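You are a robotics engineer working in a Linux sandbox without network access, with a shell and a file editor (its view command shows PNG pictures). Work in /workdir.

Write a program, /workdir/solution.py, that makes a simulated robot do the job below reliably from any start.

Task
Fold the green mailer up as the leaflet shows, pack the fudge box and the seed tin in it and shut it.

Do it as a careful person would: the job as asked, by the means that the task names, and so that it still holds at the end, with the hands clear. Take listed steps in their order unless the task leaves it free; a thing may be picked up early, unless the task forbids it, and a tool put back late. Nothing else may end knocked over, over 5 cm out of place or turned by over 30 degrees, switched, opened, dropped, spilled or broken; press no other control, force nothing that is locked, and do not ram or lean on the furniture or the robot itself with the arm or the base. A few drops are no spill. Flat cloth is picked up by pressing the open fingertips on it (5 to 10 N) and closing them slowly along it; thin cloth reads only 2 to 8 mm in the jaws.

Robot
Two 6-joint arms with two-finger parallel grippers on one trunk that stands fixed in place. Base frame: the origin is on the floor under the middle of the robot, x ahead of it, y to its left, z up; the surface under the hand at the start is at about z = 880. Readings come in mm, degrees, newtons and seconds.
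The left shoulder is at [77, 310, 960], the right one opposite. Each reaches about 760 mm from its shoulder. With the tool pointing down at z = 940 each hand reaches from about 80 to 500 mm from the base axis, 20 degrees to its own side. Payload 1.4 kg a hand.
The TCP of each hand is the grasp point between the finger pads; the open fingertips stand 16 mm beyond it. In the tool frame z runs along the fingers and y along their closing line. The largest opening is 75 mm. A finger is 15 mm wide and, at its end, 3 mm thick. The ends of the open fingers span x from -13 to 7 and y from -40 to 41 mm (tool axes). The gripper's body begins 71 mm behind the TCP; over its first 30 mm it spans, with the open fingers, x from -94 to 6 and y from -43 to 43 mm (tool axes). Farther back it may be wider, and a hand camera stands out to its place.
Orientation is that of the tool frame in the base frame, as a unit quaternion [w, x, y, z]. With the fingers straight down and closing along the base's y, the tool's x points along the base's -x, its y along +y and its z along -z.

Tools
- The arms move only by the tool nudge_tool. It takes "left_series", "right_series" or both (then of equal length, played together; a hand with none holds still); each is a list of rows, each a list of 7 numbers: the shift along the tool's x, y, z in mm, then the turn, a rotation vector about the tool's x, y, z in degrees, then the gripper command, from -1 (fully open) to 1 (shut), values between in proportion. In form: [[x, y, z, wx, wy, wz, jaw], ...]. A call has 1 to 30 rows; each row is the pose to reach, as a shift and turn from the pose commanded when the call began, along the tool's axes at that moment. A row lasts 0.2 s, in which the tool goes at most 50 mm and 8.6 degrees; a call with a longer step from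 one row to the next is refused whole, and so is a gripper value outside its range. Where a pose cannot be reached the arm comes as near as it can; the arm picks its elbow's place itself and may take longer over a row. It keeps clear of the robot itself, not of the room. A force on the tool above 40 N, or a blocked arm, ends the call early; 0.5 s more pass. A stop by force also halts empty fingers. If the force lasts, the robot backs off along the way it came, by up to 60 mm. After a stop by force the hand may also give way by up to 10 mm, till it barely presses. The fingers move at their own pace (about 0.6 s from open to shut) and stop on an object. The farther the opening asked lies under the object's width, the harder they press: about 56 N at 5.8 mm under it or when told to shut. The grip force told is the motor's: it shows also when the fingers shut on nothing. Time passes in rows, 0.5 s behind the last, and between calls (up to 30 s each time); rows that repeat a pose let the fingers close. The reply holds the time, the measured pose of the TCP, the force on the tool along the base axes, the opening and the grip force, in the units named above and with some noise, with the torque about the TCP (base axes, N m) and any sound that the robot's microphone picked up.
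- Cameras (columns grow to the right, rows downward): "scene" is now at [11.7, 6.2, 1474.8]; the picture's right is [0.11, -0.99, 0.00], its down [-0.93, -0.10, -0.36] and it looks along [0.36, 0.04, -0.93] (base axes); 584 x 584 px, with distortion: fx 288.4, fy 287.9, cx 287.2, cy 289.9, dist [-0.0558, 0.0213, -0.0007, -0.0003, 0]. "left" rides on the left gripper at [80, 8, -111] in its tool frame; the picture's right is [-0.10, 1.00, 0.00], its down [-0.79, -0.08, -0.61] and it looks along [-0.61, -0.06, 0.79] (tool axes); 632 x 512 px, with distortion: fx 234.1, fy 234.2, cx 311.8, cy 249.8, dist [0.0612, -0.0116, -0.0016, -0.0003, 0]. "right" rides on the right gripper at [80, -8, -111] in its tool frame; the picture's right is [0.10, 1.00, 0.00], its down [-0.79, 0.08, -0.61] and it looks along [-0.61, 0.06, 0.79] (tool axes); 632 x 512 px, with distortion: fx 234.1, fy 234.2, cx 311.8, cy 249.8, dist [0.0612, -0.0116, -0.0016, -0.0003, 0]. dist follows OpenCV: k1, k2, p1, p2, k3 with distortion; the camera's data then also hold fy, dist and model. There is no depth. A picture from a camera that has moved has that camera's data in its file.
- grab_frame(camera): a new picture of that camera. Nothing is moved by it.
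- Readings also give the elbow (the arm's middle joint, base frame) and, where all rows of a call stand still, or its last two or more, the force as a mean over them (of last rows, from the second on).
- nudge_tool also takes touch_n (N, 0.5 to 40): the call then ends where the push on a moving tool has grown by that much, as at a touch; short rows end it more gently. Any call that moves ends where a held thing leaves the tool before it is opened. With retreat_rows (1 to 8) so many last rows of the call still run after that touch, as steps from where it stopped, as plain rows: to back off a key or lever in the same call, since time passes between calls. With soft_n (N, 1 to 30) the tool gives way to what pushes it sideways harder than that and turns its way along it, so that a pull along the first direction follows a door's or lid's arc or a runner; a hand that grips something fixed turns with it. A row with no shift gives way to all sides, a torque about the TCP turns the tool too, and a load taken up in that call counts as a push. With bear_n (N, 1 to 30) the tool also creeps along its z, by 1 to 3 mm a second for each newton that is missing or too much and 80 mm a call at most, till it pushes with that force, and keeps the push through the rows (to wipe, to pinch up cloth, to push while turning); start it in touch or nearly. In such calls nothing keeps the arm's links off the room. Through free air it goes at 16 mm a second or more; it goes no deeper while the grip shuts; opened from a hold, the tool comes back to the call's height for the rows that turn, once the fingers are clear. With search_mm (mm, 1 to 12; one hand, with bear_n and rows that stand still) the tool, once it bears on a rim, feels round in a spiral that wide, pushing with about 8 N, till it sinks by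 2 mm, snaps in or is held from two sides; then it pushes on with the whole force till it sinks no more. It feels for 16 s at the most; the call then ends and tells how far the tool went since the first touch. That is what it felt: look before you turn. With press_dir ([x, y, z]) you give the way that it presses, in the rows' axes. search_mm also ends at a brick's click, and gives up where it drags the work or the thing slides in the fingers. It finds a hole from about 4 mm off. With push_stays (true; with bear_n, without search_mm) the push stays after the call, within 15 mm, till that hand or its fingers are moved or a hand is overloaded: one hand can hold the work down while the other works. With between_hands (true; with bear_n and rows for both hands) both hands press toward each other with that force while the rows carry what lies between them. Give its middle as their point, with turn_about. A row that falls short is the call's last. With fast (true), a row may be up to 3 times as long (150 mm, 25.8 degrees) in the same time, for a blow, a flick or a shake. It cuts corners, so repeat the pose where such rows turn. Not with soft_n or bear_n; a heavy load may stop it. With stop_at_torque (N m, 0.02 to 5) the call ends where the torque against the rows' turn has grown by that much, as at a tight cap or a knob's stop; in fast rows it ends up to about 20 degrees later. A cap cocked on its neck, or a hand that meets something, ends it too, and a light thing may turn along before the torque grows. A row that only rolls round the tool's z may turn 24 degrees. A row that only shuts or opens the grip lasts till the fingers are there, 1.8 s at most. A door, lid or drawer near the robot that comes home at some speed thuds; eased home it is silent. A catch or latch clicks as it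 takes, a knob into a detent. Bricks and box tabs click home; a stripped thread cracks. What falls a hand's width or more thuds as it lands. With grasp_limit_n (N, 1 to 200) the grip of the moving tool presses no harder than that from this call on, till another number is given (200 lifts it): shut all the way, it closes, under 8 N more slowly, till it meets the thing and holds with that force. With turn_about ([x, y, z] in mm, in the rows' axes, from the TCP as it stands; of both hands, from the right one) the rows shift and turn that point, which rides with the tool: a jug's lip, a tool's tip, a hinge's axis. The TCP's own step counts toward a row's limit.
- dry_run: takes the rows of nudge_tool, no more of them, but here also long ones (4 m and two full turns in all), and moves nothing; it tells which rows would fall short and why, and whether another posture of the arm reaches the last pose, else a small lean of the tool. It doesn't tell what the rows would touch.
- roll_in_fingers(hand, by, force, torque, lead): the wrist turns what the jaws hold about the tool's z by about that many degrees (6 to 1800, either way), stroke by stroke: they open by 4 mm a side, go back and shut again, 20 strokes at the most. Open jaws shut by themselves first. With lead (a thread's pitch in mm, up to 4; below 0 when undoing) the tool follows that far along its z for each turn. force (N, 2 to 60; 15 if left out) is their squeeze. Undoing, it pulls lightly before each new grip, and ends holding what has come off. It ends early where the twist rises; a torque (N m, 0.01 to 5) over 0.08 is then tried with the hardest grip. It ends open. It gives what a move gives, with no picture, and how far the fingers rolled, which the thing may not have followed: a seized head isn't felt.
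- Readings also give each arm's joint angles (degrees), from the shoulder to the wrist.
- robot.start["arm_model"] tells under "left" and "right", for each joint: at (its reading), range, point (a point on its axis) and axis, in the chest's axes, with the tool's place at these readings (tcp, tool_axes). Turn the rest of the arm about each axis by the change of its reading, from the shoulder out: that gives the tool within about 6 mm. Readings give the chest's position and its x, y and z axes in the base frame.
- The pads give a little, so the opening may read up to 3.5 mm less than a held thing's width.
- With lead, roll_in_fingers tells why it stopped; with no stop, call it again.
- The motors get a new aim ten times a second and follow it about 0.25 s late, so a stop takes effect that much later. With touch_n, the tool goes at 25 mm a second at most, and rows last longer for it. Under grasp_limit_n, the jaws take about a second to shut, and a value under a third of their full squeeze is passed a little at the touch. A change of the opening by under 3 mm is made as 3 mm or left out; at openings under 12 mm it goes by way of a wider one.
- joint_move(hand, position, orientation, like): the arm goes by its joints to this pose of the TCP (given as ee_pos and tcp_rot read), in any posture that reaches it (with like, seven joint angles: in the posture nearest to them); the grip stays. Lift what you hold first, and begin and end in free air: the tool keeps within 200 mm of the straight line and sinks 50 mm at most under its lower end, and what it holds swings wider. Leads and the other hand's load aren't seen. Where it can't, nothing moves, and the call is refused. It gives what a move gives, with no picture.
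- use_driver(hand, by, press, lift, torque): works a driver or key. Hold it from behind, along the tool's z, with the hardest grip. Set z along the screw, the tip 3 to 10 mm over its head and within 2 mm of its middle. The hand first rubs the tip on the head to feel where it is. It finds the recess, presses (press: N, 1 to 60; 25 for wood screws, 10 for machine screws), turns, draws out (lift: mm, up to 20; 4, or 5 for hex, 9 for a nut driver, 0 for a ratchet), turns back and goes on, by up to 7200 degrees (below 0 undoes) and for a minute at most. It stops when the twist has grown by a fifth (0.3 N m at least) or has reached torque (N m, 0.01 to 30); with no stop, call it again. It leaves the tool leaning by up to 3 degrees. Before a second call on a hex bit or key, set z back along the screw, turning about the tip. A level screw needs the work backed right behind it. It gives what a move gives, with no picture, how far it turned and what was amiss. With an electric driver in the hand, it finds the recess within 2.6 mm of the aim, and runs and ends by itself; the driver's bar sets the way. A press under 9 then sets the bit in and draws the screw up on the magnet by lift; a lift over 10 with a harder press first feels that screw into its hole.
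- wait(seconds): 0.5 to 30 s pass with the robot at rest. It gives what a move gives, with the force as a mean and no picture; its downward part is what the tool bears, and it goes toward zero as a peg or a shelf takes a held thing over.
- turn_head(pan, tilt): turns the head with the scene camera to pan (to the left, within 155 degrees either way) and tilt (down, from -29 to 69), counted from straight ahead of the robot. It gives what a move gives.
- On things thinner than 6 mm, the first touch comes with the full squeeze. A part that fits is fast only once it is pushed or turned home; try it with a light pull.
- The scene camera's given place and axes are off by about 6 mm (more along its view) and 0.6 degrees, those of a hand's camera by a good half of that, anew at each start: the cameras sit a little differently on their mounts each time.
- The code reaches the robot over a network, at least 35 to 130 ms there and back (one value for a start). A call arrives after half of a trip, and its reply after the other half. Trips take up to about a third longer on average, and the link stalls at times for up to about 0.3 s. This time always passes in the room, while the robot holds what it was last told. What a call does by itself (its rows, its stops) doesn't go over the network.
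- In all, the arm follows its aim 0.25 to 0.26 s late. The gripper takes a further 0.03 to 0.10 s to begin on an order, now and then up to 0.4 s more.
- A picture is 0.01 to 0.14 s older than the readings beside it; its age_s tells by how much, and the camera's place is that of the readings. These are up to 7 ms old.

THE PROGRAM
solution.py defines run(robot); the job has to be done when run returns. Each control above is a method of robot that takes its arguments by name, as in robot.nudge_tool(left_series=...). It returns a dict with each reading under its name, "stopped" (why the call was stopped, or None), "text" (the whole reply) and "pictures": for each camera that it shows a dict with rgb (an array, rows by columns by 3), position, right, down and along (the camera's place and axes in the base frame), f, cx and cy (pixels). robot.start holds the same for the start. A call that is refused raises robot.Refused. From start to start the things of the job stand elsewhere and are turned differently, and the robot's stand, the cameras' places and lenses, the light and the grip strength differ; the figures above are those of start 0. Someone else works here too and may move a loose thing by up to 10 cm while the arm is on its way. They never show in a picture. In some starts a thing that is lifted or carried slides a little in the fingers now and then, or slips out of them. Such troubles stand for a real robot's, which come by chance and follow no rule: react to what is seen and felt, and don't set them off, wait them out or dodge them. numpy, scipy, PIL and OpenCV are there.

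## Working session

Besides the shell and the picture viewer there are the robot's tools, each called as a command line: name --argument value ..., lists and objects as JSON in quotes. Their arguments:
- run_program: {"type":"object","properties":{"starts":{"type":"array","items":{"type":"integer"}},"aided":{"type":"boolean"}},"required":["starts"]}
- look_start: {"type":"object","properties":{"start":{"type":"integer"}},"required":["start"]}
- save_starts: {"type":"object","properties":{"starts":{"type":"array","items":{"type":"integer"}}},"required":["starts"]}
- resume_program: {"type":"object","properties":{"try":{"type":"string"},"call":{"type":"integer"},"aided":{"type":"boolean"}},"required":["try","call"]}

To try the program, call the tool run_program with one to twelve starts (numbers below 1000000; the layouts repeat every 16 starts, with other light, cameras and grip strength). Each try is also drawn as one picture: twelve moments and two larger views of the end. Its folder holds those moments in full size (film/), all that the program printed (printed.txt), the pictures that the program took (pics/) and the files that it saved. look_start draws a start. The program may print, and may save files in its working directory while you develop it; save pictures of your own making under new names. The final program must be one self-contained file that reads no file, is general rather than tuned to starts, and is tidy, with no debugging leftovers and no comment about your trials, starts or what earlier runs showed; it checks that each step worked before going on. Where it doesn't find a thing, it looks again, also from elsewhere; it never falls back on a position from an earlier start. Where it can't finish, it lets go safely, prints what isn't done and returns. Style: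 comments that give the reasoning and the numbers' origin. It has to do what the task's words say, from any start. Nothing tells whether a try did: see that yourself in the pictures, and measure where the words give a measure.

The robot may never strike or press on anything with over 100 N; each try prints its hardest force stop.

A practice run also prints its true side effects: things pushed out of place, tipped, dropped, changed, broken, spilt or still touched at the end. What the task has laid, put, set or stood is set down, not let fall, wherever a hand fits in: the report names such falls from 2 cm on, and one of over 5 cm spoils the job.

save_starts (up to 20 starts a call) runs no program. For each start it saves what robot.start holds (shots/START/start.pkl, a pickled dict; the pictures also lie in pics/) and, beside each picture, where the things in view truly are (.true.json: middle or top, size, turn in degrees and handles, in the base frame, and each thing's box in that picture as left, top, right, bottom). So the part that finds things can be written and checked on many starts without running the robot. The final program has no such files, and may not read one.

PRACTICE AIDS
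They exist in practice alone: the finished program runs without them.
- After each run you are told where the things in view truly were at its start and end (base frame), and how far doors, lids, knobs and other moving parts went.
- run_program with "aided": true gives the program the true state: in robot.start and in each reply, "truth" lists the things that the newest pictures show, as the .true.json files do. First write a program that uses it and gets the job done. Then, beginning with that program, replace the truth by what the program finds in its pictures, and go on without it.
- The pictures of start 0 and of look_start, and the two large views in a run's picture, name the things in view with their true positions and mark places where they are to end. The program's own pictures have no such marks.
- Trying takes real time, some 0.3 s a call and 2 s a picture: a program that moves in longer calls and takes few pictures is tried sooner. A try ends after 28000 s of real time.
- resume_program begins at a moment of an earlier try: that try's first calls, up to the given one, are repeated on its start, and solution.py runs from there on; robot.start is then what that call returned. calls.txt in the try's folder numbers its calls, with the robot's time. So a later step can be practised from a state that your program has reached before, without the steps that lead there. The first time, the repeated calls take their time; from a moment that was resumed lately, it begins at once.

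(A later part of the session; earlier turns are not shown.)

```bash
cd /workdir; dev/L 077_start53 9 9 200 | head -70
```

```text
== 9 fold wings and flap in from call 287 t=401
   look 291 approach moved[ 0.1  0.8 -0.3] err[-1.2  0.2 -0.4] LFE=79/90 LBE=78/90 LWT=63/81 RFE=82/90 RBE=81/90
[292 409] pinch:1027<take_flap l[-61 70 222] d[1 1 0] F[1 -1 2] w2.0/54 M[373 41 742]-90
   look 296 approach moved[-0.8 -0.8  0.2] err[-2.1 -0.6 -0.3] LFE=82/90 LBE=78/90 LWT=63/81 RFE=81/90 RBE=81/90
[297 416] take_wing:1609<fold_lid_edges r[103 68 126] d[-3 -7 3] F[3 6 -2] w61.5 M[368 45 742]-92 RW=77
[298 417] take_wing:1610<fold_lid_edges r[69 60 127] d[-1 1 1] F[3 0 0] w61.7 M[368 45 742]-91 RW=132
[299 418] take_wing:1611<fold_lid_edges r[68 64 127] d[0 3 1] F[1 -5 2] w6.0/54 M[372 44 741]-91 RW=172
[300 420] release:879<fold_lid_edges l[-74 71 282] d[0 2 2] F[0 -1 -3] w38.1 M[373 44 742]-92
   look 304 approach moved[-2.9  0.5 -1.4] err[-1.  -0.1  0.3] LFE=81/90 LBE=80/90 LWT=63/81 RFE=82/90 RBE=81/90 RW=172/172
[305 427] take_wing:1609<fold_lid_edges l[-102 60 125] d[2 1 4] F[-4 5 -1] w62.1 M[372 45 741]-92 LW=84
[306 429] take_wing:1610<fold_lid_edges l[-70 58 124] d[2 3 5] F[-3 4 -3] w62.1 M[373 44 742]-92 LW=125
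[307 430] take_wing:1611<fold_lid_edges l[-70 65 125] d[2 2 3] F[-2 -3 1] w5.4/54 M[373 45 742]-92 LW=172
[308 434] fold_lid_edges:1628 l[-70 65 125] d[2 2 3] F[-2 -3 1] w5.4/54
[309 436] leave_wing:1616<fold_lid_edges l[-159 69 130] d[-1 0 -2] F[1 -4 0] w62.4 M[374 45 742]-92 LW=100
[311 442] fold_flap:1587<fold_lid_edges l[-16 64 240] d[0 3 0] F[0 5 1] w58.5 M[374 45 742]-92
[312 443] fold_flap:1591<fold_lid_edges l[-16 33 244] d[0 6 4] F[0 8 -1] w58.7 r[69 75 131] d[1 -7 -2] F[0 -2 -1] w6.0/54 M[387 48 744]-91/2 LI=2 FL=8
[313 444] fold_flap:1591<fold_lid_edges l[-17 25 240] d[1 -6 3] F[1 10 2] w58.8/3 r[68 72 130] d[1 -4 -1] F[0 -4 -2] w6.0/55 M[382 47 743]-90/1 FL=12
[314 445] fold_flap:1591<fold_lid_edges l[-17 19 233] d[0 -15 -2] F[-2 7 5] w58.8/2 r[69 69 128] d[1 -1 1] F[1 -3 -1] w6.0/54 M[378 45 742]-90 FL=14
[315 446] fold_flap:1591<fold_lid_edges l[-16 22 214] d[-1 -28 -10] F[1 8 6] w59.2/4 r[68 65 127] d[1 3 1] F[1 -7 -2] w6.0/54 M[373 46 742]-90 BA=91
[316 447] fold_flap:1591<fold_lid_edges l[-17 27 200] d[0 -31 -11] F[0 3 6] w54.7/3 r[68 64 127] d[1 4 1] F[1 -6 -2] w6.0/54 M[372 46 742]-89 FL=12
[317 449] fold_flap:1591<fold_lid_edges l[-18 37 194] d[1 -33 -14] F[-5 0 13] w45.1 r[69 64 127] d[1 4 1] F[1 -4 -2] w6.0/54 M[371 45 742]-90 LI=0
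[318 450] fold_flap:1594<fold_lid_edges l[-19 37 194] d[2 -33 -14] F[-5 2 13] w45.1/2
[319 453] fold_flap:1595<fold_lid_edges l[-18 -8 266] d[2 -4 2] F[0 1 -2] w62.1 M[371 46 742]-91 FL=-1
[320 457] fold_lid_edges:1635 r[67 17 105] d[1 3 0] F[1 -1 2] w5.8/54 M[374 49 742]-94 LI=46
[321 459] fold_lid_edges:1637 r[67 40 123] d[1 2 -1] F[-1 0 -5] w5.8/54 M[376 49 743]-94/1 LI=22
[322 462] leave_wing:1616<fold_lid_edges r[161 44 121] d[-1 0 2] F[-1 0 -2] w61.7 M[377 50 741]-94 LI=20 RW=104
   look 327 stand_back moved[-5.4  4.3 -1.6] err[-1.3  0.3  0.8] BA=90/91 LI=22/20 FL=0/-1 LFE=80/90 LBE=81/90 LWT=64/81 LW=102/100 RFE=82/90 RBE=81/90 RW=99/104
   look 331 approach moved[-0.6  0.5 -0.1] err[-1.9  0.8  0.7] LFE=81/90 LBE=81/90 LWT=64/81 RFE=81/90 RBE=80/90
[332 475] pinch:1027<take_flap l[-60 9 212] d[0 1 -1] F[-1 1 1] w2.0/54
   look 336 approach moved[ 0.3 -0.3 -0. ] err[-1.6  0.5  0.7] LFE=81/90 LBE=84/90 LWT=64/81 RFE=81/90 RBE=79/90
[337 479] take_wing:1609<fold_lid_edges r[100 37 120] d[0 0 1] F[0 1 2] w61.7
[338 480] take_wing:1610<fold_lid_edges r[69 36 119] d[-1 1 2] F[2 -2 3] w61.7 RW=131
[339 482] take_wing:1611<fold_lid_edges r[69 42 122] d[-1 1 2] F[1 -1 3] w6.1/54 M[378 51 742]-94 RW=172
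[340 484] release:879<fold_lid_edges l[-107 -3 249] d[1 0 3] F[0 -1 -2] w38.1 M[379 51 742]-94
   look 344 approach moved[-0.6  2.6 -1. ] err[-1.1  0.2  0.6] FR=84/90 LFE=81/90 LBE=84/90 LWT=64/81 RBE=82/90 RW=168/172
[345 489] take_wing:1609<fold_lid_edges l[-99 36 119] d[-1 1 1] F[1 -2 0] w62.1
[346 490] take_wing:1610<fold_lid_edges l[-67 35 119] d[-1 2 1] F[-2 3 -3] w62.1 LW=129
[347 492] take_wing:1611<fold_lid_edges l[-68 42 123] d[0 1 0] F[0 -2 0] w6.0/54 M[381 51 742]-95 LW=172
[348 496] fold_lid_edges:1628 l[-68 41 123] d[0 1 0] F[-2 0 0] w6.0/54 M[381 50 742]-95
[349 498] leave_wing:1616<fold_lid_edges l[-161 43 123] d[1 1 2] F[4 -4 1] w61.9 M[381 51 741]-95 LW=103
[351 504] fold_flap:1587<fold_lid_edges l[-16 1 229] d[0 2 -1] F[-2 0 2] w58.0
[352 505] fold_flap:1591<fold_lid_edges l[-16 -32 219] d[0 5 5] F[0 6 2] w58.1 r[69 49 125] d[-1 -8 -1] F[1 -3 -4] w6.1/54 M[392 51 744]-95/2 LI=22 FL=9
[353 506] fold_flap:1591<fold_lid_edges l[-16 -40 212] d[0 -3 0] F[-1 5 4] w58.3 r[69 44 122] d[-1 -3 2] F[-1 -1 -3] w6.1/54 M[383 51 742]-94 FL=12
[354 507] fold_flap:1591<fold_lid_edges l[-15 -40 205] d[-1 -12 -10] F[0 3 7] w58.5/2 r[69 42 121] d[-1 -2 2] F[0 -3 -3] w6.1/54 M[383 51 742]-95 FL=15
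!! fold wings and flap in: the flap does not give way
[355 508] fold_flap:1591<fold_lid_edges l[-14 -30 188] d[-2 -23 -22] F[-1 3 9] w58.5/3 r[69 41 121] d[-1 -1 3] F[-2 0 -5] w6.1/54 M[383 51 741]-95
[356 509]  l[-14 -29 190] d[-3 -23 -24] F[1 4 4] w58.5/3 r[69 41 121] d[-1 0 3] F[-1 0 -5] w6.1/54 M[382 51 741]-95
[357 510] release:879 l[-63 -57 213] d[-2 -13 -11] F[3 4 0] w58.3 M[364 53 742]-91 FL=12
[358 512] release:879 r[125 37 143] d[1 0 0] F[-2 3 -2] w38.2 M[374 60 741]-83 LI=28 RW=104 FL=4
   look 363 stand_back moved[-7.8 -7.  11.2] err[-0.4 -0.  -0.2] BA=89/91 LI=25/23 FL=4/3 LFE=80/90 LBE=80/90 LWT=65/81 LW=102/102 RFE=80/90 RBE=80/90 RW=167/103
   look 368 approach moved[ 0.1 -0.5  0.1] err[-0.2 -0.5 -0.1] LFE=80/90 LBE=81/90 LWT=65/81 RFE=81/90 RBE=81/90 RW=167/103
[369 524] centre_tray:1140<fold_lid_edges l[-133 -14 44] d[0 2 -2] F[-22 -7 2] w75.0 r[94 14 46] d[-1 1 -4] F[18 -1 2] w75.0 M[374 60 742]-83 LW=114 RW=113
[370 525] centre_tray:1144<fold_lid_edges l[-116 -6 41] d[3 6 1] F[-20 -4 1] w75.0 r[115 -1 43] d[-2 1 -1] F[17 4 0] w75.0 M[379 40 742]-89 LW=121 RW=120
[371 527] centre_tray:1146<fold_lid_edges l[-138 0 41] d[0 0 1] F[1 -2 0] w75.0 r[138 0 41] d[0 0 1] F[-2 3 -2] w75.0 M[379 40 741]-89 LW=103 RW=104
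   look 376 stand_back moved[-1.2  6.8  1.7] err[-1.2 -0.2  0.7] FR=90/90 BA=88/90 LI=25/23 FL=4/3 LFE=80/90 LBE=80/90 LOW=89/90 LWT=64/81 LIW=98/98 LW=103/103 RFE=80/90 RBE=80/90 ROW=89/90 RWT=77/81 
   look 380 approach moved[ 0.1  0.5 -0. ] err[-1.1  0.4  0.6] LFE=81/90 LBE=80/90 LWT=65/81 RFE=80/90 RBE=80/90 RW=161/104
[381 539] pinch:1027<take_flap l[-60 3 208] d[0 2 0] F[-1 2 1] w2.0/54
   look 385 approach moved[-0.6  1.3 -0.1] err[-1.7  1.7  0.5] LFE=82/90 LWT=65/81 RFE=79/90 RBE=79/90 RW=161/103
[386 544] take_wing:1609<fold_lid_edges r[100 35 120] d[0 1 0] F[1 1 0] w62.1
[387 545] take_wing:1610<fold_lid_edges r[69 35 120] d[-1 1 1] F[2 -3 2] w62.1 RW=132
[388 546] take_wing:1611<fold_lid_edges r[68 40 122] d[0 1 0] F[2 -3 0] w6.1/54 M[381 40 742]-88 RW=172
[389 548] release:879<fold_lid_edges l[-106 -15 244] d[1 1 3] F[1 2 -1] w38.1 M[383 41 742]-89
   look 393 approach moved[-2.4  3.9 -0.5] err[-3.2  1.4  1.1] LFE=82/90 LWT=65/81 RFE=80/90 RBE=79/90 RW=164/172
[394 553] take_wing:1609<fold_lid_edges l[-100 32 121] d[0 2 -1] F[-2 2 -2] w62.1 M[384 41 742]-90
[395 555] take_wing:1610<fold_lid_edges l[-69 31 118] d[1 3 2] F[-1 -1 -1] w62.1 LW=124
[396 556] take_wing:1611<fold_lid_edges l[-69 39 123] d[1 0 0] F[-3 0 1] w5.6/54 LW=172
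[397 560] fold_lid_edges:1628 l[-69 39 122] d[1 1 0] F[-2 1 0] w5.4/54 M[385 41 742]-90
[398 562] leave_wing:1616<fold_lid_edges l[-161 42 123] d[1 1 1] F[4 -3 1] w62.1 M[385 41 741]-90 LW=103
[400 568] fold_flap:1587<fold_lid_edges l[-17 -4 225] d[1 1 1] F[-1 1 3] w58.0
[401 569] fold_flap:1591<fold_lid_edges l[-18 -38 213] d[1 7 8] F[0 6 2] w58.1 r[71 44 124] d[-1 -7 -1] F[1 -1 0] w6.1/54 M[394 42 743]-90/1 FL=9
```

```bash
cd /workdir; for s in 60 56 55 49 61; do echo "### $s"; cat runs/077_start$s/printed.txt | cut -c1-220; done; cat dev/wrap.py
```

```text
### 60
### 56
raise the back wall: the left hand cannot reach
raise the back wall: the left hand cannot reach
raise the back wall: the mailer does not lie still
raise the back wall: the right hand has missed the card
### 55
pack the fudge box: the fudge box is not in the hand
pack the fudge box: the fudge box is not in the hand
pack the fudge box: the fudge box is not in the hand
pack the fudge box: the fudge box is not in the hand
### 49
pack the fudge box: stopped in row 6 (right hand): the force on the tool passed its limit at 54 N (the readings are from after the stop); the commanded pose is now the measured one
pack the fudge box: it is out of reach
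pack the fudge box: it is out of reach
pack the fudge box: it is out of reach
### 61
pack the fudge box: the fudge box is not in the hand
fold wings and flap in: the flap does not give way
fold wings and flap in: the flap does not give way
fold wings and flap in: the flap does not give way

# ======================================================================== development wrapper
import builtins, pickle, sys, time, zlib, base64, traceback
np.set_printoptions(precision=1, suppress=True, linewidth=250)
NAMES = {'front wall': 'front', 'back wall': 'back', 'lid': 'lid', 'tuck flap': 'flap'}
for _w in ('left', 'right'):
    NAMES.update({f'{_w} {k}': f'{_w} {k}' for k in ('front ear', 'back ear', 'outer wall', 'wall top', 'inner wall')}); NAMES[f'{_w} lid wing'] = f'{_w} wing'
SHORT = {n: 'TILT' if n == 'base' else ''.join(w[0] for w in n.split()).upper() if ' ' in n else n[:2].upper() for n in PANELS}
def log(*a):
    with open('log.txt', 'a') as f: builtins.print(*a, file=f)
def print(*a): log('!!', *a); builtins.print(*a)
FINE = 1.5
def ints(v): return '[' + ' '.join(f'{x:.1f}' if FINE < 1 else str(int(round(x))) for x in v) + ']'

class Spy:
    def __init__(s, robot):
        s.robot, s.start, s.Refused, s.n, s.p = robot, robot.start, robot.Refused, 0, None
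        s.ang, s.shown, s.things, s.t, s.pending = {}, {}, {}, robot.start['t'], None; s.note(robot.start)
    def note(s, r):
        s.t = r.get('t', s.t); s.fresh = set()
        for t in r.get('truth', []):
            s.things[t['name']] = t
            if 'now' in t and t['name'][13:] in NAMES: s.ang[NAMES[t['name'][13:]]] = t['now']; s.fresh.add(NAMES[t['name'][13:]])
    def flush(s):
        if not s.pending: return
        (n, where, r, hands), s.pending = s.pending, None; p = s.p; Mi = inv(p.box.pose); out = f'[{n} {r["t"]:.0f}] {where}'
        for arm in p.arms:
            if arm.name in hands:
                at = apply(Mi @ arm.true_pose(arm.read(r)), TIP * Z)
                out += f" {arm.name[0]}{ints(at)} d{ints(apply(Mi @ arm.aim.pose, TIP * Z) - at)} F{ints(Mi[:3, :3] @ r[arm.name + '_force'])} w{r[arm.name + '_width']:.1f}" + (f"/{r[arm.name + '_finger_force']:.0f}" if r[arm.name + '_finger_force'] > 2 else '')
        m = s.things.get('green mailer')
        if m:
            ms = f" M{ints(m['centre'])}{m['yaw']:.0f}".replace('.0', '') + (f"/{m['tilt']}" if m.get('tilt') else '')
            if ms != s.__dict__.get('ms'): out += ms; s.ms = ms
        for k, a in s.ang.items():
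            if abs(a - s.shown.get(k, 0)) > FINE: out += f' {SHORT[k]}={a:.{int(FINE < 1)}f}'; s.shown[k] = a
        log(out)
        extra = [l for l in r['text'].split('\n') if not l.startswith(('t:', 'stops so far', 'left_', 'right_', 'chest', 'head', 'truth')) and 'joints allow' not in l]
        if extra: log('   >>', ' | '.join(extra)[:330])
    def __getattr__(s, name):
        def call(**k):
            s.flush(); f = sys._getframe(1); chain = []
            while f and f.f_code.co_name != 'run':
                if f.f_code.co_name not in ('play', 'move', 'step', '<lambda>', 'call'): chain.append(f'{f.f_code.co_name}:{f.f_lineno}' if not chain else f.f_code.co_name)
                f = f.f_back
            try: r = getattr(s.robot, name)(**k)
            except s.Refused as e: log('   REFUSED', name, chain, e); raise
            finally: s.n += 1
            s.note(r)
            if name != 'grab_frame': s.pending = (s.n, '<'.join(chain[:2]), r, [h for h in ('left', 'right') if h + '_series' in k or k.get('hand') == h])
            return r
        return call

GOES = 4
class Dev(Packer):
    def step(s, what, action, done):
        n = [0]
        def counted():
            n[0] += 1
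            if n[0] > GOES: raise RuntimeError('no more goes')
            action()
        super().step(what, counted, done)
    def picture(s, camera):
        v = super().picture(camera); v.tag = (s.robot.n, camera); return v
    def view(s, arm=None):
        v = super().view(arm); s.taken.append((v.tag, v.pose.copy())); return v
    def look(s):
        s.taken = []; before, seen = s.box, s.seen; G = [s.box.folds, s.seen, {**s.box.folds, **s.sprung}]; G = [f for k, f in enumerate(G) if f not in G[:k]]; t0 = time.time(); super().look(); r = s.robot; m = r.things.get('green mailer')
        where = sys._getframe(1).f_code.co_name; out = f'   look {r.n} {where} moved{to_six(inv(before.pose) @ s.box.pose)[[0, 1, 5]]}'
        if m: out += f" err{to_six(inv(level(*m['centre'][:2], 740, m['yaw'])) @ s.box.pose)[[0, 1, 5]]}"
        for k in PANELS:
            if before.folds.get(k, 0) != seen.get(k, 0) or (m and abs(s.fold(k) - r.ang.get(k, 0)) > 5): out += f' {SHORT[k]}={s.fold(k):.0f}/{r.ang.get(k, 0):.0f}'
        log(out + f' {time.time() - t0:.0f}s')
        s.looks.append(dict(guesses=G, n=r.n, where=where, views=list(s.taken), pose=before.pose, folds=before.folds, seen=seen, truth=dict(r.ang), M=m, out=tuple(s.box), things={k: r.things.get(k) for k in GOODS}))
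        pickle.dump(s.looks, open('looks.pkl', 'wb'))
    def save(s, k):
        d = dict(k=k, n=s.robot.n, arms=[dict(errors=a.errors, command=a.command, mount=a.mount, aim=tuple(a.aim), adrift=a.adrift) for a in s.arms], box=tuple(s.box), ang=dict(s.robot.ang),
                 clicked=[a.name for a in s.clicked], rest={n: v for n, v in s.__dict__.items() if n not in ('clicked', 'robot', 'reply', 'left', 'right', 'arms', 'box', 'table', 'looks', 'states', 'taken')}, table=(s.table.centre, np.clip(s.table.map, 0, 60).astype(np.uint8)), t=s.robot.t)
        s.states[k] = d; pickle.dump(s.states, open('state.pkl', 'wb'))
    def load(s, d):
        for a, e in zip(s.arms, d['arms']): a.__dict__.update(e); a.aim = Aim(*e['aim'])
        s.box = Box(*d['box']); s.__dict__.update(d['rest']); s.table = Table.__new__(Table); s.table.centre, s.table.map = d['table'][0], d['table'][1].astype(np.float32)
        s.clicked = {a for a in s.arms if a.name in d.get('clicked', ['right'] * (d['k'] > 5) + ['left'] * (d['k'] > 6))}
        s.robot.n = d['n']; s.robot.ang = {**d['ang'], **s.robot.ang}; s.robot.shown = dict(s.robot.ang)

def run(robot):
    spy = Spy(robot); first = 0
    if STATES:
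        states = pickle.loads(zlib.decompress(base64.b64decode(STATES)))
        d = min(states, key=lambda d: np.abs(d['arms'][0]['command'][:3, 3] - robot.start['left_ee_pos']).sum() + abs(d['t'] - robot.start['t']) * 10)
        spy.start = dict(robot.start, pictures={h: dict(right=U, down=V, along=Z, position=Z) for h in ('left', 'right')})
    p = spy.p = Dev(spy); p.looks, p.states, p.taken = [], {}, []
    try:
        if STATES: p.load(d); first = d['k']
        else:
            p.get_ready(); spy.flush(); m = spy.things.get('green mailer')
            log('CAL', *[a.errors.round(1).tolist() for a in p.arms], m and to_six(inv(level(*m['centre'][:2], 740, m['yaw'])) @ p.box.pose))
        if 'experiment' in globals(): experiment(p); spy.flush(); return
        for k, step in enumerate(p.steps()):
            if first <= k <= LAST:
                spy.flush(); log(f'== {k} {step[0]} from call {spy.n} t={spy.t:.0f}'); p.save(k); p.step(*step)
        spy.flush(); log(f'== {LAST + 1} end from call {spy.n} t={spy.t:.0f}'); p.save(LAST + 1)
    except Exception as e:
        spy.flush(); log('FAILED', traceback.format_exc().splitlines()[-1], [f'{f.name}:{f.lineno}' for f in traceback.extract_tb(e.__traceback__)][1:])
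```

```bash
cd /workdir; grep -n "def fold_flap" -A28 dev/old/src_076/f_job.py; grep -n "def leaning" -A14 src/*.py; grep -h "fold_flap" runs/076_start*/log.txt | sed -n 1,24p | cut -c1-190
```

```text
652:    def fold_flap(self):
653-        """One left finger pushes the flap over, till the other comes down behind the lid and the
654-        jaws can squeeze the two together. The right hand, which holds the lid, bears the push."""
655-        left, right, held = self.left, self.right, self.right.aim
656-
657-        def jaws(angle, gap, force=0, radius=45):
658-            tilt = turn(U, self.fold('back') + self.fold('lid') - 90)
659-            axes = tilt @ leaning(55, 10, 0)
660-            finger = self.on_panel('flap', {'flap': angle}, 45, 261.5 + radius, -3)
661-            return self.aim(left, finger + gap / 2 * axes[:, 1], axes, gap,
662-                            -force * (turn(U, angle) @ tilt)[:, 1])
663-
664-        self.approach({left: lambda: jaws(-20, 55, radius=100)})
665-        self.expect({'flap': 65})
666-        self.move({left: [jaws(-20, 55)]})
667-        for angle, gap in ((10, 55), (50, 55), (90, 55), (108, 50), (122, 40)):
668-            push = jaws(angle, gap, 5)
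669-            self.move({left: [push], right: [held.pressing(-push.force * [1, 1, 0] * (angle < 90))]})
670-        self.move({left: [left.aim]}, hold=5)
671-        self.move({left: [jaws(105, 58), jaws(80, 58), jaws(55, 58), jaws(40, 58, radius=85)]})
672-
673-    def fork(self, arm, u, inside, gap=62, lid=None):
674-        """The aim of jaws that reach over the lid's edge from the side."""
675-        lid = self.fold('lid') if lid is None else lid
676-        posture = (75, 0, 180) if arm is self.right else (55, 0, 0)
677-        return self.aim(arm, self.on_panel('lid', {'lid': lid}, u, 193.5, inside),
678-                        turn(U, self.fold('back') + lid - 90) @ leaning(*posture), gap)
679-
680-    def take_wing(self, arm):
src/a_geometry.py:99:def leaning(inward, backward, azimuth):
src/a_geometry.py-100-    """Axes of the right tool in the box frame. The fingers point down, tilted toward the box's
src/a_geometry.py-101-    middle and toward the lid. The camera rides inward (azimuth 0), in front (-90) or outward."""
src/a_geometry.py-102-    across = np.cross(-Z, [-sind(inward) / cosd(inward), sind(backward) / cosd(backward), -1])
src/a_geometry.py-103-    slope = np.linalg.norm(across)
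src/a_geometry.py-104-    tilt = turn(across / (slope + 1e-12), np.degrees(np.arctan(slope)))
src/a_geometry.py-105-    return tilt @ turn(Z, -azimuth) @ turn(V, 180)
src/a_geometry.py-106-
src/a_geometry.py-107-
src/a_geometry.py-108-def to_block(points, low, high):
src/a_geometry.py-109-    """Distance of points from a block that is square to the axes."""
src/a_geometry.py-110-    return np.linalg.norm(np.maximum(np.maximum(low - points, points - high), 0), axis=-1)
src/a_geometry.py-111-
src/a_geometry.py-112-
[288 422] fold_flap:1543<fold_lid_edges l[-46 119 241] d[0 -1 -2] F[-1 6 1] w55.0 M[386 64 741]-92 FL=2
[289 423] fold_flap:1546<fold_lid_edges l[-46 94 244] d[0 0 0] F[-2 9 2] w54.6 r[69 73 129] d[0 -4 0] F[0 -4 -3] w5.9 M[391 65 743]-89/1 LI=1 FL=12
[290 424] fold_flap:1546<fold_lid_edges l[-48 72 234] d[2 -6 -3] F[-1 8 6] w54.2 r[69 69 127] d[0 0 2] F[2 -7 -2] w5.9 M[386 63 742]-87 BA=91 FL=33
[291 425] fold_flap:1546<fold_lid_edges l[-49 57 205] d[3 -4 -3] F[-2 6 6] w54.6 r[68 66 127] d[0 2 2] F[2 -2 0] w5.9 M[385 63 742]-88 FL=94
[292 426] fold_flap:1546<fold_lid_edges l[-48 54 191] d[2 -2 -3] F[-3 1 8] w49.5 r[69 66 127] d[0 3 1] F[1 -4 0] w5.5 M[383 64 742]-89 LI=-0 FL=115
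[293 428] fold_flap:1546<fold_lid_edges l[-47 53 191] d[1 -2 -13] F[-7 -1 16] w39.4 r[69 66 127] d[0 2 1] F[2 -3 -1] w5.5 M[384 64 742]-90
[294 430] fold_flap:1547<fold_lid_edges l[-47 53 191] d[0 -2 -13] F[-7 -2 15] w39.4
[295 432] fold_flap:1548<fold_lid_edges l[-47 49 268] d[0 1 -1] F[0 1 -1] w57.3 M[384 65 742]-91 FL=66
[302 431] fold_flap:1543<fold_lid_edges l[-45 118 242] d[-2 -2 -2] F[-1 6 0] w55.1 M[392 63 742]-92 FL=5
[303 432] fold_flap:1546<fold_lid_edges l[-46 94 244] d[0 -1 0] F[-3 11 1] w54.8 r[73 75 128] d[-2 -5 0] F[2 -2 0] w5.5 M[395 63 743]-88/1 LI=2 FL=14
[304 433] fold_flap:1546<fold_lid_edges l[-46 71 231] d[0 -6 0] F[-2 10 5] w54.5 r[73 72 127] d[-2 -2 1] F[2 -4 1] w5.8 M[392 61 741]-87 BA=89 FL=46
[305 434] fold_flap:1546<fold_lid_edges l[-47 57 200] d[1 -5 2] F[-2 4 4] w55.1 r[73 68 127] d[-1 1 1] F[0 -6 0] w5.5 M[390 62 742]-89 LIW=108 LI=-0 FL=103
[306 435] fold_flap:1546<fold_lid_edges l[-47 54 190] d[1 -3 -2] F[-1 0 9] w49.9 r[73 68 128] d[-2 1 1] F[1 -5 0] w5.5 M[389 62 742]-89 FL=115
[307 436] fold_flap:1546<fold_lid_edges l[-45 53 190] d[-1 -3 -12] F[-4 -2 14] w39.7 r[74 69 127] d[-2 1 1] F[3 -4 1] w5.2 M[389 62 744]-90/2
[308 438] fold_flap:1547<fold_lid_edges l[-45 53 190] d[-1 -3 -12] F[-4 -2 14] w39.7
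[309 440] fold_flap:1548<fold_lid_edges l[-46 48 267] d[0 0 0] F[1 -1 -2] w57.7 M[389 63 742]-91 LI=-2 FL=65
[291 433] fold_flap:1543<fold_lid_edges l[-48 111 242] d[1 -1 0] F[-2 8 2] w54.3 M[387 59 741]-92 FL=4
[292 434] fold_flap:1546<fold_lid_edges l[-48 88 243] d[1 -1 2] F[-4 9 0] w54.3 r[72 70 128] d[-1 -4 0] F[4 -7 -1] w5.4 M[388 59 743]-89/1 FL=13 LI=2
[293 435] fold_flap:1546<fold_lid_edges l[-48 65 231] d[1 -6 -1] F[-5 7 6] w54.0 r[71 66 127] d[0 0 2] F[4 -3 0] w5.7 M[385 58 741]-88 FL=42 BA=90
[294 436] fold_flap:1546<fold_lid_edges l[-48 54 203] d[1 -6 -1] F[-2 1 8] w54.3 r[70 65 128] d[1 1 1] F[2 0 0] w5.7 M[384 58 742]-88 FL=100
[295 437] fold_flap:1546<fold_lid_edges l[-47 50 192] d[1 -4 -4] F[-3 0 10] w50.2 r[70 64 128] d[1 2 1] F[2 0 0] w5.4 M[383 59 742]-89 FL=115
[296 438] fold_flap:1546<fold_lid_edges l[-46 49 193] d[0 -3 -16] F[-7 -2 17] w40.2 r[71 65 127] d[1 1 1] F[2 -1 0] w5.4 M[384 59 742]-90
[297 440] fold_flap:1547<fold_lid_edges l[-46 49 193] d[0 -3 -16] F[-7 -1 17] w40.2
[298 442] fold_flap:1548<fold_lid_edges l[-47 40 266] d[0 0 0] F[0 4 0] w58.1 M[383 60 742]-91 FL=66 LI=-0
```

```bash
cd /workdir; cat src/b_arm.py; cat src/c_mailer.py
```

```text
# -------------------------------------------------------------------------------------- arms

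TIP = 16  # the fingertips stand this far beyond the TCP
OPEN = 75


class Aim(NamedTuple):
    """Where a hand is truly to be, its opening and the force that it is to exert."""
    pose: np.ndarray
    gap: float
    force: np.ndarray = np.zeros(3)

    def moved(self, motion):
        return self._replace(pose=motion @ self.pose)

    def withdrawn(self, back, up=0):
        """Drawn back along the fingers and lifted, pressing on nothing."""
        return Aim(shift(up * Z) @ self.pose @ shift(-back * Z), self.gap)

    def opened(self, gap):
        return self._replace(gap=gap)

    def pressing(self, force):
        return self._replace(force=np.asarray(force, float))


class Arm:
    """Kinematics of one arm, and the difference between where it is read and where it is."""

    # Joints of the left arm at the angles HOME, and their ranges, from the robot's arm model.
    HOME = np.array([0, 0, 90, 0, 90, 0])
    POINTS = np.array([[60, 300, 919.1], [80, 300, 960], [80, 300, 1224],
                       [325, 300, 1284], [399, 300, 1284], [434.3, 300, 1284]])
    AXES = np.array([[0, 0, -1], [0, 1, 0], [0, 1, 0], [0, 1, 0], [0, 0, 1], [-1, 0, 0]])
    LOW = np.array([-148, -88, 2, -88, 2, -118])
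    HIGH = np.array([173, 118, 175, 88, 178, 118])
    # N m per radian, from how far the hand stays behind its command under a known push.
    STIFFNESS = np.array([330, 330, 190, 20, 13, 10])
    # Sag that the motors do not see, in degrees per metre of the hand's lever. This and the tilt
    # of the mount in placed() belong to the arm's build and were measured with its camera.
    SAG = np.array([0, 1.14, 0.65, 4.5, 6.46, 0])
    # Usual size of what calibrate() finds: offsets of the six joints, a shift of the whole arm,
    # and the shift and turn of the camera on its mount.
    SPREAD = np.array([.6, .4, .5, 2.5, 1.3, 1.9, 2.5, 1.5, 1, 2, 2, 3.2, .25, .25, .2])

    def __init__(self, name, start):
        self.name = name
        self.side = 1 if name == 'left' else -1
        self.errors = np.zeros(15)
        self.command = self.read(start)
        self.mount = inv(self.command) @ camera_pose(start['pictures'][name])
        self.aim = Aim(self.true_pose(self.command), OPEN)
        self.adrift = True  # command is a reading, which is some mm off what the robot holds

    def read(self, reply):
        w, x, y, z = reply[self.name + '_tcp_rot']
        return pose(Rotation.from_quat([x, y, z, w]).as_matrix(), reply[self.name + '_ee_pos'])

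    def chain(self, angles):
        """Tool poses, joint points and joint axes for rows of joint angles."""
        angles = np.atleast_2d(angles) - self.HOME
        T = np.tile(np.eye(4), (len(angles), 1, 1))
        points, axes = [], []
        for point, axis, q in zip(self.POINTS * [1, self.side, 1],
                                  self.AXES * [self.side, 1, self.side], angles.T):
            points.append(T[:, :3, :3] @ point + T[:, :3, 3])
            axes.append(T[:, :3, :3] @ axis)
            joint = np.tile(np.eye(4), (len(angles), 1, 1))
            joint[:, :3, :3] = Rotation.from_rotvec(np.outer(q, axis), degrees=True).as_matrix()
            joint[:, :3, 3] = point - joint[:, :3, :3] @ point
            T = T @ joint
        tool = pose(turn(V, 90), [565.3, 300 * self.side, 1240])
        return T @ tool, np.stack(points, 1), np.stack(axes, 1)

    def solve(self, T):
        """Joint angles for a tool pose, and the degrees left to the nearest limit (< 0: none)."""
        x, z = T[:3, 0], T[:3, 2]
        wrist = T[:3, 3] - 44 * x - 166.3 * z - [60, 300 * self.side, 960]
        heading = np.arctan2(wrist[1], wrist[0])
        ahead = np.array([np.cos(heading), np.sin(heading), 0])
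        across = np.array([-ahead[1], ahead[0], 0])
        # Joints 2 to 4 are parallel: a two-link arm in the upright plane through the wrist.
        pitch = np.arctan2(-z[2], z @ ahead)
        out = np.hypot(wrist[0], wrist[1]) - 20 - 74 * np.cos(pitch)
        up = wrist[2] + 74 * np.sin(pitch)
        upper, fore, reach = 264, np.hypot(245, 60), np.hypot(out, up)
        bend = np.arccos(np.clip((reach**2 - upper**2 - fore**2) / (2 * upper * fore), -1, 1))
        q2 = np.arctan2(out, up) - np.arctan2(fore * np.sin(bend), upper + fore * np.cos(bend))
        q3 = bend + np.arctan2(60, 245)
        q4 = (pitch - q2 - q3 + 1.5 * np.pi) % (2 * np.pi) - np.pi
        q5 = np.pi / 2 + self.side * np.arcsin(np.clip(z @ across, -1, 1))
        x0 = -ahead * np.sin(pitch) - Z * np.cos(pitch)
        roll = np.arctan2(-T[:3, 1] @ x0, x @ x0)
        q = np.degrees([-self.side * heading, q2, q3, q4, q5, -self.side * roll])
        return q, min((q - self.LOW).min(), (self.HIGH - q).min(), (upper + fore - reach) / 1.5)

    def torques(self, q, point, force):
        """Joint torques (N m) of a force at a point that is given in the tool frame."""
        (T,), (points,), (axes,) = self.chain(q)
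        return np.cross(axes, apply(T, point) - points) @ force / 1000

    def offsets(self, q):
        return self.errors[:6] + self.SAG * self.torques(q, [-44, 0, -110], -Z)

    def placed(self):
        """Where the arm as a whole truly stands. The joint offsets are made up for at one
        posture, hand down in front of the shoulder, so the tool is read rightly there."""
        posture = np.array([0, 20, 80, 80, 90, 0])
        read, true = self.chain([posture, posture + self.errors[:6]])[0][:, :3, 3]
        return shift(self.errors[6:9] + [-0.5, 0, 2.8] + read - true) @ about(read, V, -1.13)

    def true_pose(self, read):
        q = self.solve(read)[0]
        return self.placed() @ self.chain(q + self.offsets(q))[0][0]

    def true_camera(self, read_camera):
        return self.true_pose(read_camera @ inv(self.mount)) @ self.mount @ from_six(self.errors[9:])

    def angles_for(self, aim):
        """The joint angles to command, and the degrees left to a limit. The joints are soft, so
        a force is had by aiming past the spot."""
        q, margin = self.solve(inv(self.placed()) @ aim.pose)
        q += np.degrees(self.torques(q, TIP * Z, aim.force) / self.STIFFNESS) - self.offsets(q)
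        return q, min(margin, (q - self.LOW).min(), (self.HIGH - q).min())

    def command_for(self, aim):
        q, margin = self.angles_for(aim)
        if margin < -1:
            raise Trouble(f'the {self.name} hand cannot reach')
        return self.chain(q)[0][0]

    def balls(self, angles, gap, load=()):
        """Centres (for each row of angles) and radii of balls that cover hand and forearm."""
        fingers = [(x, side * (gap / 2 + half), z, half + 5) for side in (-1, 1)
                   for x, z, half in ((-1, 10, 2), (-4, -6, 4), (-9, -24, 8), (-16, -46, 12))]
        rack = [(x, y, -84, 19) for x in (-79, -56, -32, -9) for y in (-29, 0, 29)]
        rest = [(-44, 0, -115, 33), (-44, 0, -145, 33), (10, 0, -135, 12), (45, 0, -135, 14),
                (87, 8 * self.side, -121, 24), (96, 8 * self.side, -101, 16)]
        hand = np.array(fingers + rack + rest + list(load), float)
        T, joints, _ = self.chain(angles)
        on_hand = hand[:, :3] @ T[:, :3, :3].transpose(0, 2, 1) + T[:, None, :3, 3]
        on_arm = [joints[:, 4]] + [joints[:, 3] + t * (joints[:, 2] - joints[:, 3])
                                   for t in (0, .2, .4, .6, .8)]
        return (np.concatenate([on_hand, np.stack(on_arm, 1)], 1),
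                np.concatenate([hand[:, 3], [40, 45, 38, 38, 38, 38]]))


def self_clearance(centres, radii, other):
    """Room of each ball beyond the 38 mm that the robot keeps from its own shoulder plate and
    from the balls of its other arm."""
    to_plate = to_block(centres, np.array([-81, -420, 873]), np.array([145, 420, 893]))
    to_other = np.linalg.norm(centres[..., None, :] - other[0], axis=-1) - other[1]
    return np.minimum(to_plate, to_other.min(-1)) - radii - 38


# ------------------------------------------------------------------------------------ mailer

CARD = 2.9  # thickness


class Panel:
    """One stiff piece of the blank: the crease that joins it to its parent, and its outline."""

    def __init__(self, parent, hinge, axis, outline):
        self.parent, self.hinge, self.axis = parent, np.array([*hinge, CARD / 2]), axis
        corners = np.array(outline, np.float32)
        if cv2.contourArea(corners, oriented=True) < 0:
            corners = corners[::-1].copy()
        rim, along = [], []
        for a, b in zip(corners, np.roll(corners, -1, axis=0)):
            length = np.linalg.norm(b - a)
            count = int(length / 6) + 1
            rim += [a + (b - a) * (k + 0.5) / count for k in range(count)]
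            along += [(b - a) / length] * count
        (u0, v0), (u1, v1) = corners.min(0), corners.max(0)
        grid = [p for p in product(np.arange(u0 + 4, u1, 9), np.arange(v0 + 4, v1, 9))
                if cv2.pointPolygonTest(corners, (float(p[0]), float(p[1])), False) > 0]
        self.corners, self.rim, self.cloud = (
            np.insert(np.array(p, float), 2, CARD / 2, axis=1) for p in (corners, rim, rim + grid))
        self.along = np.insert(np.array(along, float), 2, 0, axis=1)


def die_cut():
    """The panels as they lie flat, measured in hand-camera pictures. Parents come first."""
    def whole(half):
        return half + [(-u, v) for u, v in half[::-1]]

    notch = [(4, -120.8), (9, -124.8), (11, -131)]
    panels = {
        # While the back wall is bent but little, the lid outweighs the base and tips it up.
        'base': Panel(None, (0, 66.5), -U, whole([(108.4, -66.5), (108.4, 66.5)])),
        'front': Panel('base', (0, -66.5), -U, whole(notch + [(105, -131), (105, -66.5)])),
        'back': Panel('base', (0, 66.5), U, whole([(105, 66.5), (105, 131.5)])),
        'lid': Panel('back', (0, 131.5), U, whole([(97.3, 131.5), (97.3, 261.5)])),
        'flap': Panel('lid', (0, 261.5), U,
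                      whole([(91.7, 261.5), (91.7, 301), (86, 315), (71, 322)]))}
    for side, sign in (('left', -1), ('right', 1)):
        for name, parent, outline in (
                ('front ear', 'front',
                 [(105, -129.3), (143, -126.3), (167, -112.7), (167, -69.7), (105, -69.7)]),
                ('back ear', 'back',
                 [(105, 69.7), (167, 69.7), (167, 113), (143, 126.7), (105, 129.6)]),
                ('outer wall', 'base',
                 [(108.4, -67.6), (173.4, -67.6), (173.4, 67.6), (108.4, 67.6)]),
                ('wall top', side + ' outer wall',
                 [(173.4, -63.3), (180, -63.3), (180, 63.3), (173.4, 63.3)]),
                ('inner wall', side + ' wall top',
                 [(180, -63), (243.2, -60.4), (243.2, 60.4), (180, 63)]),
                ('wing', 'lid', [(97.3, 135.3), (112, 139.7), (125.2, 149.7), (136, 162.5),
                                 (152.5, 189.5), (152.5, 236.7), (97.3, 255.6)])):
            panels[f'{side} {name}'] = Panel(parent, (sign * outline[0][0], 0), -sign * V,
                                             [(sign * u, v) for u, v in outline])
    return panels


PANELS = die_cut()
SIDE = ('outer wall', 'wall top', 'inner wall')


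def folded(name, folds):
    """The motion that takes a panel from the flat blank to where these fold angles put it."""
    if name is None:
        return np.eye(4)
    panel = PANELS[name]
    return folded(panel.parent, folds) @ about(panel.hinge, panel.axis, folds.get(name, 0))


class Box(NamedTuple):
    """The mailer's pose on the table and the angle of each crease (0: flat)."""
    pose: np.ndarray
    folds: dict

    def frames(self):
        frames = {None: self.pose}
        for name, panel in PANELS.items():
            frames[name] = frames[panel.parent] @ about(panel.hinge, panel.axis,
                                                        self.folds.get(name, 0))
        return [frames[name] for name in PANELS]

    def cloud(self):
        return np.vstack([apply(F, p.cloud) for F, p in zip(self.frames(), PANELS.values())])

    def bent(self, folds):
        return Box(self.pose, {**self.folds, **folds})

    def slid(self, du, dv, angle):
        return Box(self.pose @ level(du, dv, 0, angle), self.folds)

    def aim(self, arm, tip, axes, gap=0, force=(0, 0, 0)):
        """An aim from the point between the fingertips, the tool's axes and a force in the box
        frame. They are written for the right hand and mirrored for the left one."""
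        mirror = np.array([-arm.side, 1, 1])
        axes = mirror[:, None] * axes * [1, -arm.side, 1]
        return Aim(self.pose @ pose(axes, mirror * tip - TIP * axes[:, 2]), gap,
                   self.pose[:3, :3] @ (mirror * force))
```

```bash
cd /workdir; tail -5 runs/077_start60/log.txt | cut -c1-400; echo; dev/L 077_start56 1 2 200 | head -60
```

```text
[21 32] travel:865<get_ready r[67 25 123] d[-1 -1 4] F[0 0 -2] w75.0
[23 35] travel:865<get_ready r[109 -108 125] d[0 1 2] F[0 4 -1] w75.0
[25 37] travel:865<get_ready r[125 38 103] d[-1 1 2] F[-1 -8 1] w75.0
[27 40] travel:865<park r[364 -322 223] d[0 0 1] F[0 2 -1] w75.0
FAILED <run_path>.Trouble: the right camera does not see the blank well enough ['get_ready:1015', 'calibrate:669']

== 1 lift the lid from call 74 t=104
   look 78 approach moved[-0.7 -0.4 -0. ] err[-0.  -1.  -0.5]
[79 112] pinch:1027<hold_front r[4 -76 40] d[1 1 -1] F[2 -1 1] w2.2/51 M[340 182 746]-103/4 FR=83
[80 113] hold_front:1112<slide r[74 -68 32] d[1 0 0] F[-4 2 -1] w2.2/50 M[332 129 742]-91 FR=87
[81 114] hold_front:1114<slide r[75 -69 30] d[0 1 0] F[5 -3 8] w2.2/51 M[332 129 741]-91
[82 116] release:879<slide r[103 -70 87] d[1 0 1] F[-3 3 -1] w38.2 M[333 129 747]-91/4
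   look 87 approach moved[ 0.8  0.9 -0.6] err[-0.1 -2.1  0.4]
[88 124] raise_back:1287 r[56 -38 -3] d[-11 6 8] F[3 -1 28] w0.0/37 M[332 128 741]-91
[89 129] raise_back:1288 l[-73 78 171] d[3 -3 6] F[-2 5 -3] w75.0 M[334 127 741]-92 BA=77 LI=7 LW=23
[90 132] raise_back:1292 l[-145 164 142] d[0 1 3] F[0 0 -3] w74.9 BA=28 LI=0 LW=13
[91 133] raise_back:1293 r[46 -33 77] d[-1 1 3] F[0 0 -3] w0.0/38 M[334 124 741]-92
   look 96 stand_back moved[ 4.   2.7 -0.8] err[-1.1 -0.5  0.6] TILT=0/0 BA=29/28 LI=-1/0 LW=14/13
== 2 raise the back wall from call 96 t=138
   look 100 approach moved[-0.5 -0.7 -0.1] err[-1.6 -1.2  0.6]
[101 146] pinch:1027<hold_front r[109 -108 30] d[-1 1 0] F[3 -2 1] w2.2/51 M[335 124 742]-92
[102 148] hold_front:1112<slide r[75 -69 32] d[0 1 0] F[4 -4 2] w2.2/51 M[362 169 743]-86/1
[103 148] hold_front:1114<slide r[77 -69 29] d[-2 1 1] F[-1 1 12] w2.2/51 M[362 169 742]-86
[104 150] release:879<slide r[102 -70 88] d[2 -1 0] F[-4 1 -1] w38.2 M[344 157 773]-82/27 FR=79
   look 109 approach moved[125.   84.3 -24.2] err[-34.3 -32.7  32.8] FR=86/115 RFE=-20/-9
!! raise the back wall: the left hand cannot reach
[111 159]  l[-315 -1 118] d[-1 2 0] F[0 -1 1] w74.9 r[174 -28 81] d[4 -4 -1] F[-1 2 0] w2.3/51
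[112 161] release:879 l[-349 -42 149] d[0 0 0] F[-1 1 1] w74.9 M[465 -131 775]-166/12
[113 163] release:879 r[208 -32 135] d[0 0 2] F[0 -1 -2] w38.2 M[462 -140 786]-161/18 BA=27 LOW=-1 FR=86 RFE=-15
   look 118 stand_back moved[154.7 -24.8  -8.6] err[ 59.1 -78.4  43.3]
   look 122 approach moved[ 30.1 116.4 -38.8] err[ 1.2 27.   4.4]
   look 126 approach moved[-40.5  -2.3  -3.5] err[-13.1   7.2  -2. ] LI=-8/-1 ROW=5/-2
   look 130 approach moved[ 3.2 -1.5  0.3] err[-9.9  5.5 -1.7] BA=33/27 LI=-12/-1 LFE=-13/-20 LBE=7/1 ROW=6/-2
[131 180] pinch:1027<hold_front r[282 24 31] d[1 0 -1] F[0 -1 4] w2.1/50 M[496 -150 770]-161/2 FR=89
[132 184] hold_front:1112<slide r[75 -67 33] d[0 -1 -1] F[4 -2 1] w2.1/51 M[365 161 755]-87/12 FR=75 ROW=1
[133 184] hold_front:1114<slide r[80 -70 26] d[-5 2 4] F[2 -2 2] w2.1/51 M[362 157 752]-86/7 FR=80
[134 186] release:879<slide r[102 -70 87] d[1 -1 1] F[-4 3 -1] w38.1 M[356 150 769]-86/24 BA=25
   look 139 approach moved[132.1 111.4 -29.4] err[-59.2  -8.5  27.6] FR=84/118 BA=31/26 LI=-13/-1 LFE=-13/-20 LBE=8/2 ROW=6/0
!! raise the back wall: the left hand cannot reach
[141 195]  l[-304 -59 126] d[-1 1 1] F[-4 2 -1] w74.9 r[173 -29 82] d[5 -3 -2] F[-2 3 -1] w2.4/50
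[142 197] release:879 l[-334 -105 156] d[0 1 1] F[-6 2 0] w74.9
[143 199] release:879 r[209 -32 136] d[-1 0 1] F[-1 1 -2] w38.4 M[471 -140 782]-166/14 BA=25 LOW=-0 FR=86
   look 148 stand_back moved[122.2   7.1 -22.9] err[ 13.8 -79.7  28.7] LI=-15/-1 LFE=-13/-20 LBE=8/1 ROW=6/-0
   look 152 approach moved[ 31.2  88.5 -23. ] err[-4.8 12.3  1.7] LI=-19/-1 LFE=-13/-20 LBE=8/1 ROW=6/-0
   look 156 approach moved[ 6.3 13.5  9.7] err[-3.7 18.1  0.4] LI=-19/-1 LFE=-11/-20 LBE=9/1 LOW=7/-0
   look 160 approach moved[ 9.2 13.8 19.7] err[-1.9 21.6  3.1] BA=30/25 LI=-16/-1 LFE=-9/-20 LBE=9/1 LOW=5/0
!! raise the back wall: the mailer does not lie still
[161 215]  l[-300 -299 169] d[-1 1 0] F[-2 0 -1] w74.9 r[64 -114 88] d[-1 2 0] F[-2 0 0] w40.0
[162 217] release:879 l[-325 -343 206] d[0 0 -2] F[5 0 0] w74.9
[163 219] release:879 r[88 -126 144] d[0 1 2] F[0 0 -2] w40.0
   look 168 stand_back moved[ 4.  -3.7  0.9] err[ 2.4 18.1  4. ] FR=92/86 LI=-13/-1 LFE=-8/-20
   look 172 approach moved[-0.8  1.5 -3.6] err[ 2.9 20.3  2.4] FR=92/82 LI=-11/-1 LFE=-7/-20
!! raise the back wall: the right hand has missed the card
[173 231] pinch:1027<hold_front r[74 -69 30] d[1 1 0] F[1 -1 3] w0.0/39 M[482 -170 776]-154/4 ROW=-2
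[174 232]  l[-167 -114 176] d[-1 0 -1] F[1 -1 0] w74.9 r[74 -69 30] d[1 1 0] F[1 0 4] w0.0/40
[175 234] release:879 l[-206 -149 209] d[1 1 2] F[-5 4 -2] w74.9
[176 236] release:879 r[102 -71 86] d[1 0 2] F[-2 0 -1] w38.0 M[494 -176 789]-152/16 FR=74 RFE=-17
   look 181 stand_back moved[-28.1  17.2 -23.8] err[-1.2 -0.4 -0.3] FR=92/74 LI=-22/-1 LFE=-7/-20 LBE=7/1 ROW=6/-2
FAILED RuntimeError: no more goes ['step:1801', 'step:951', 'counted:1799']
```

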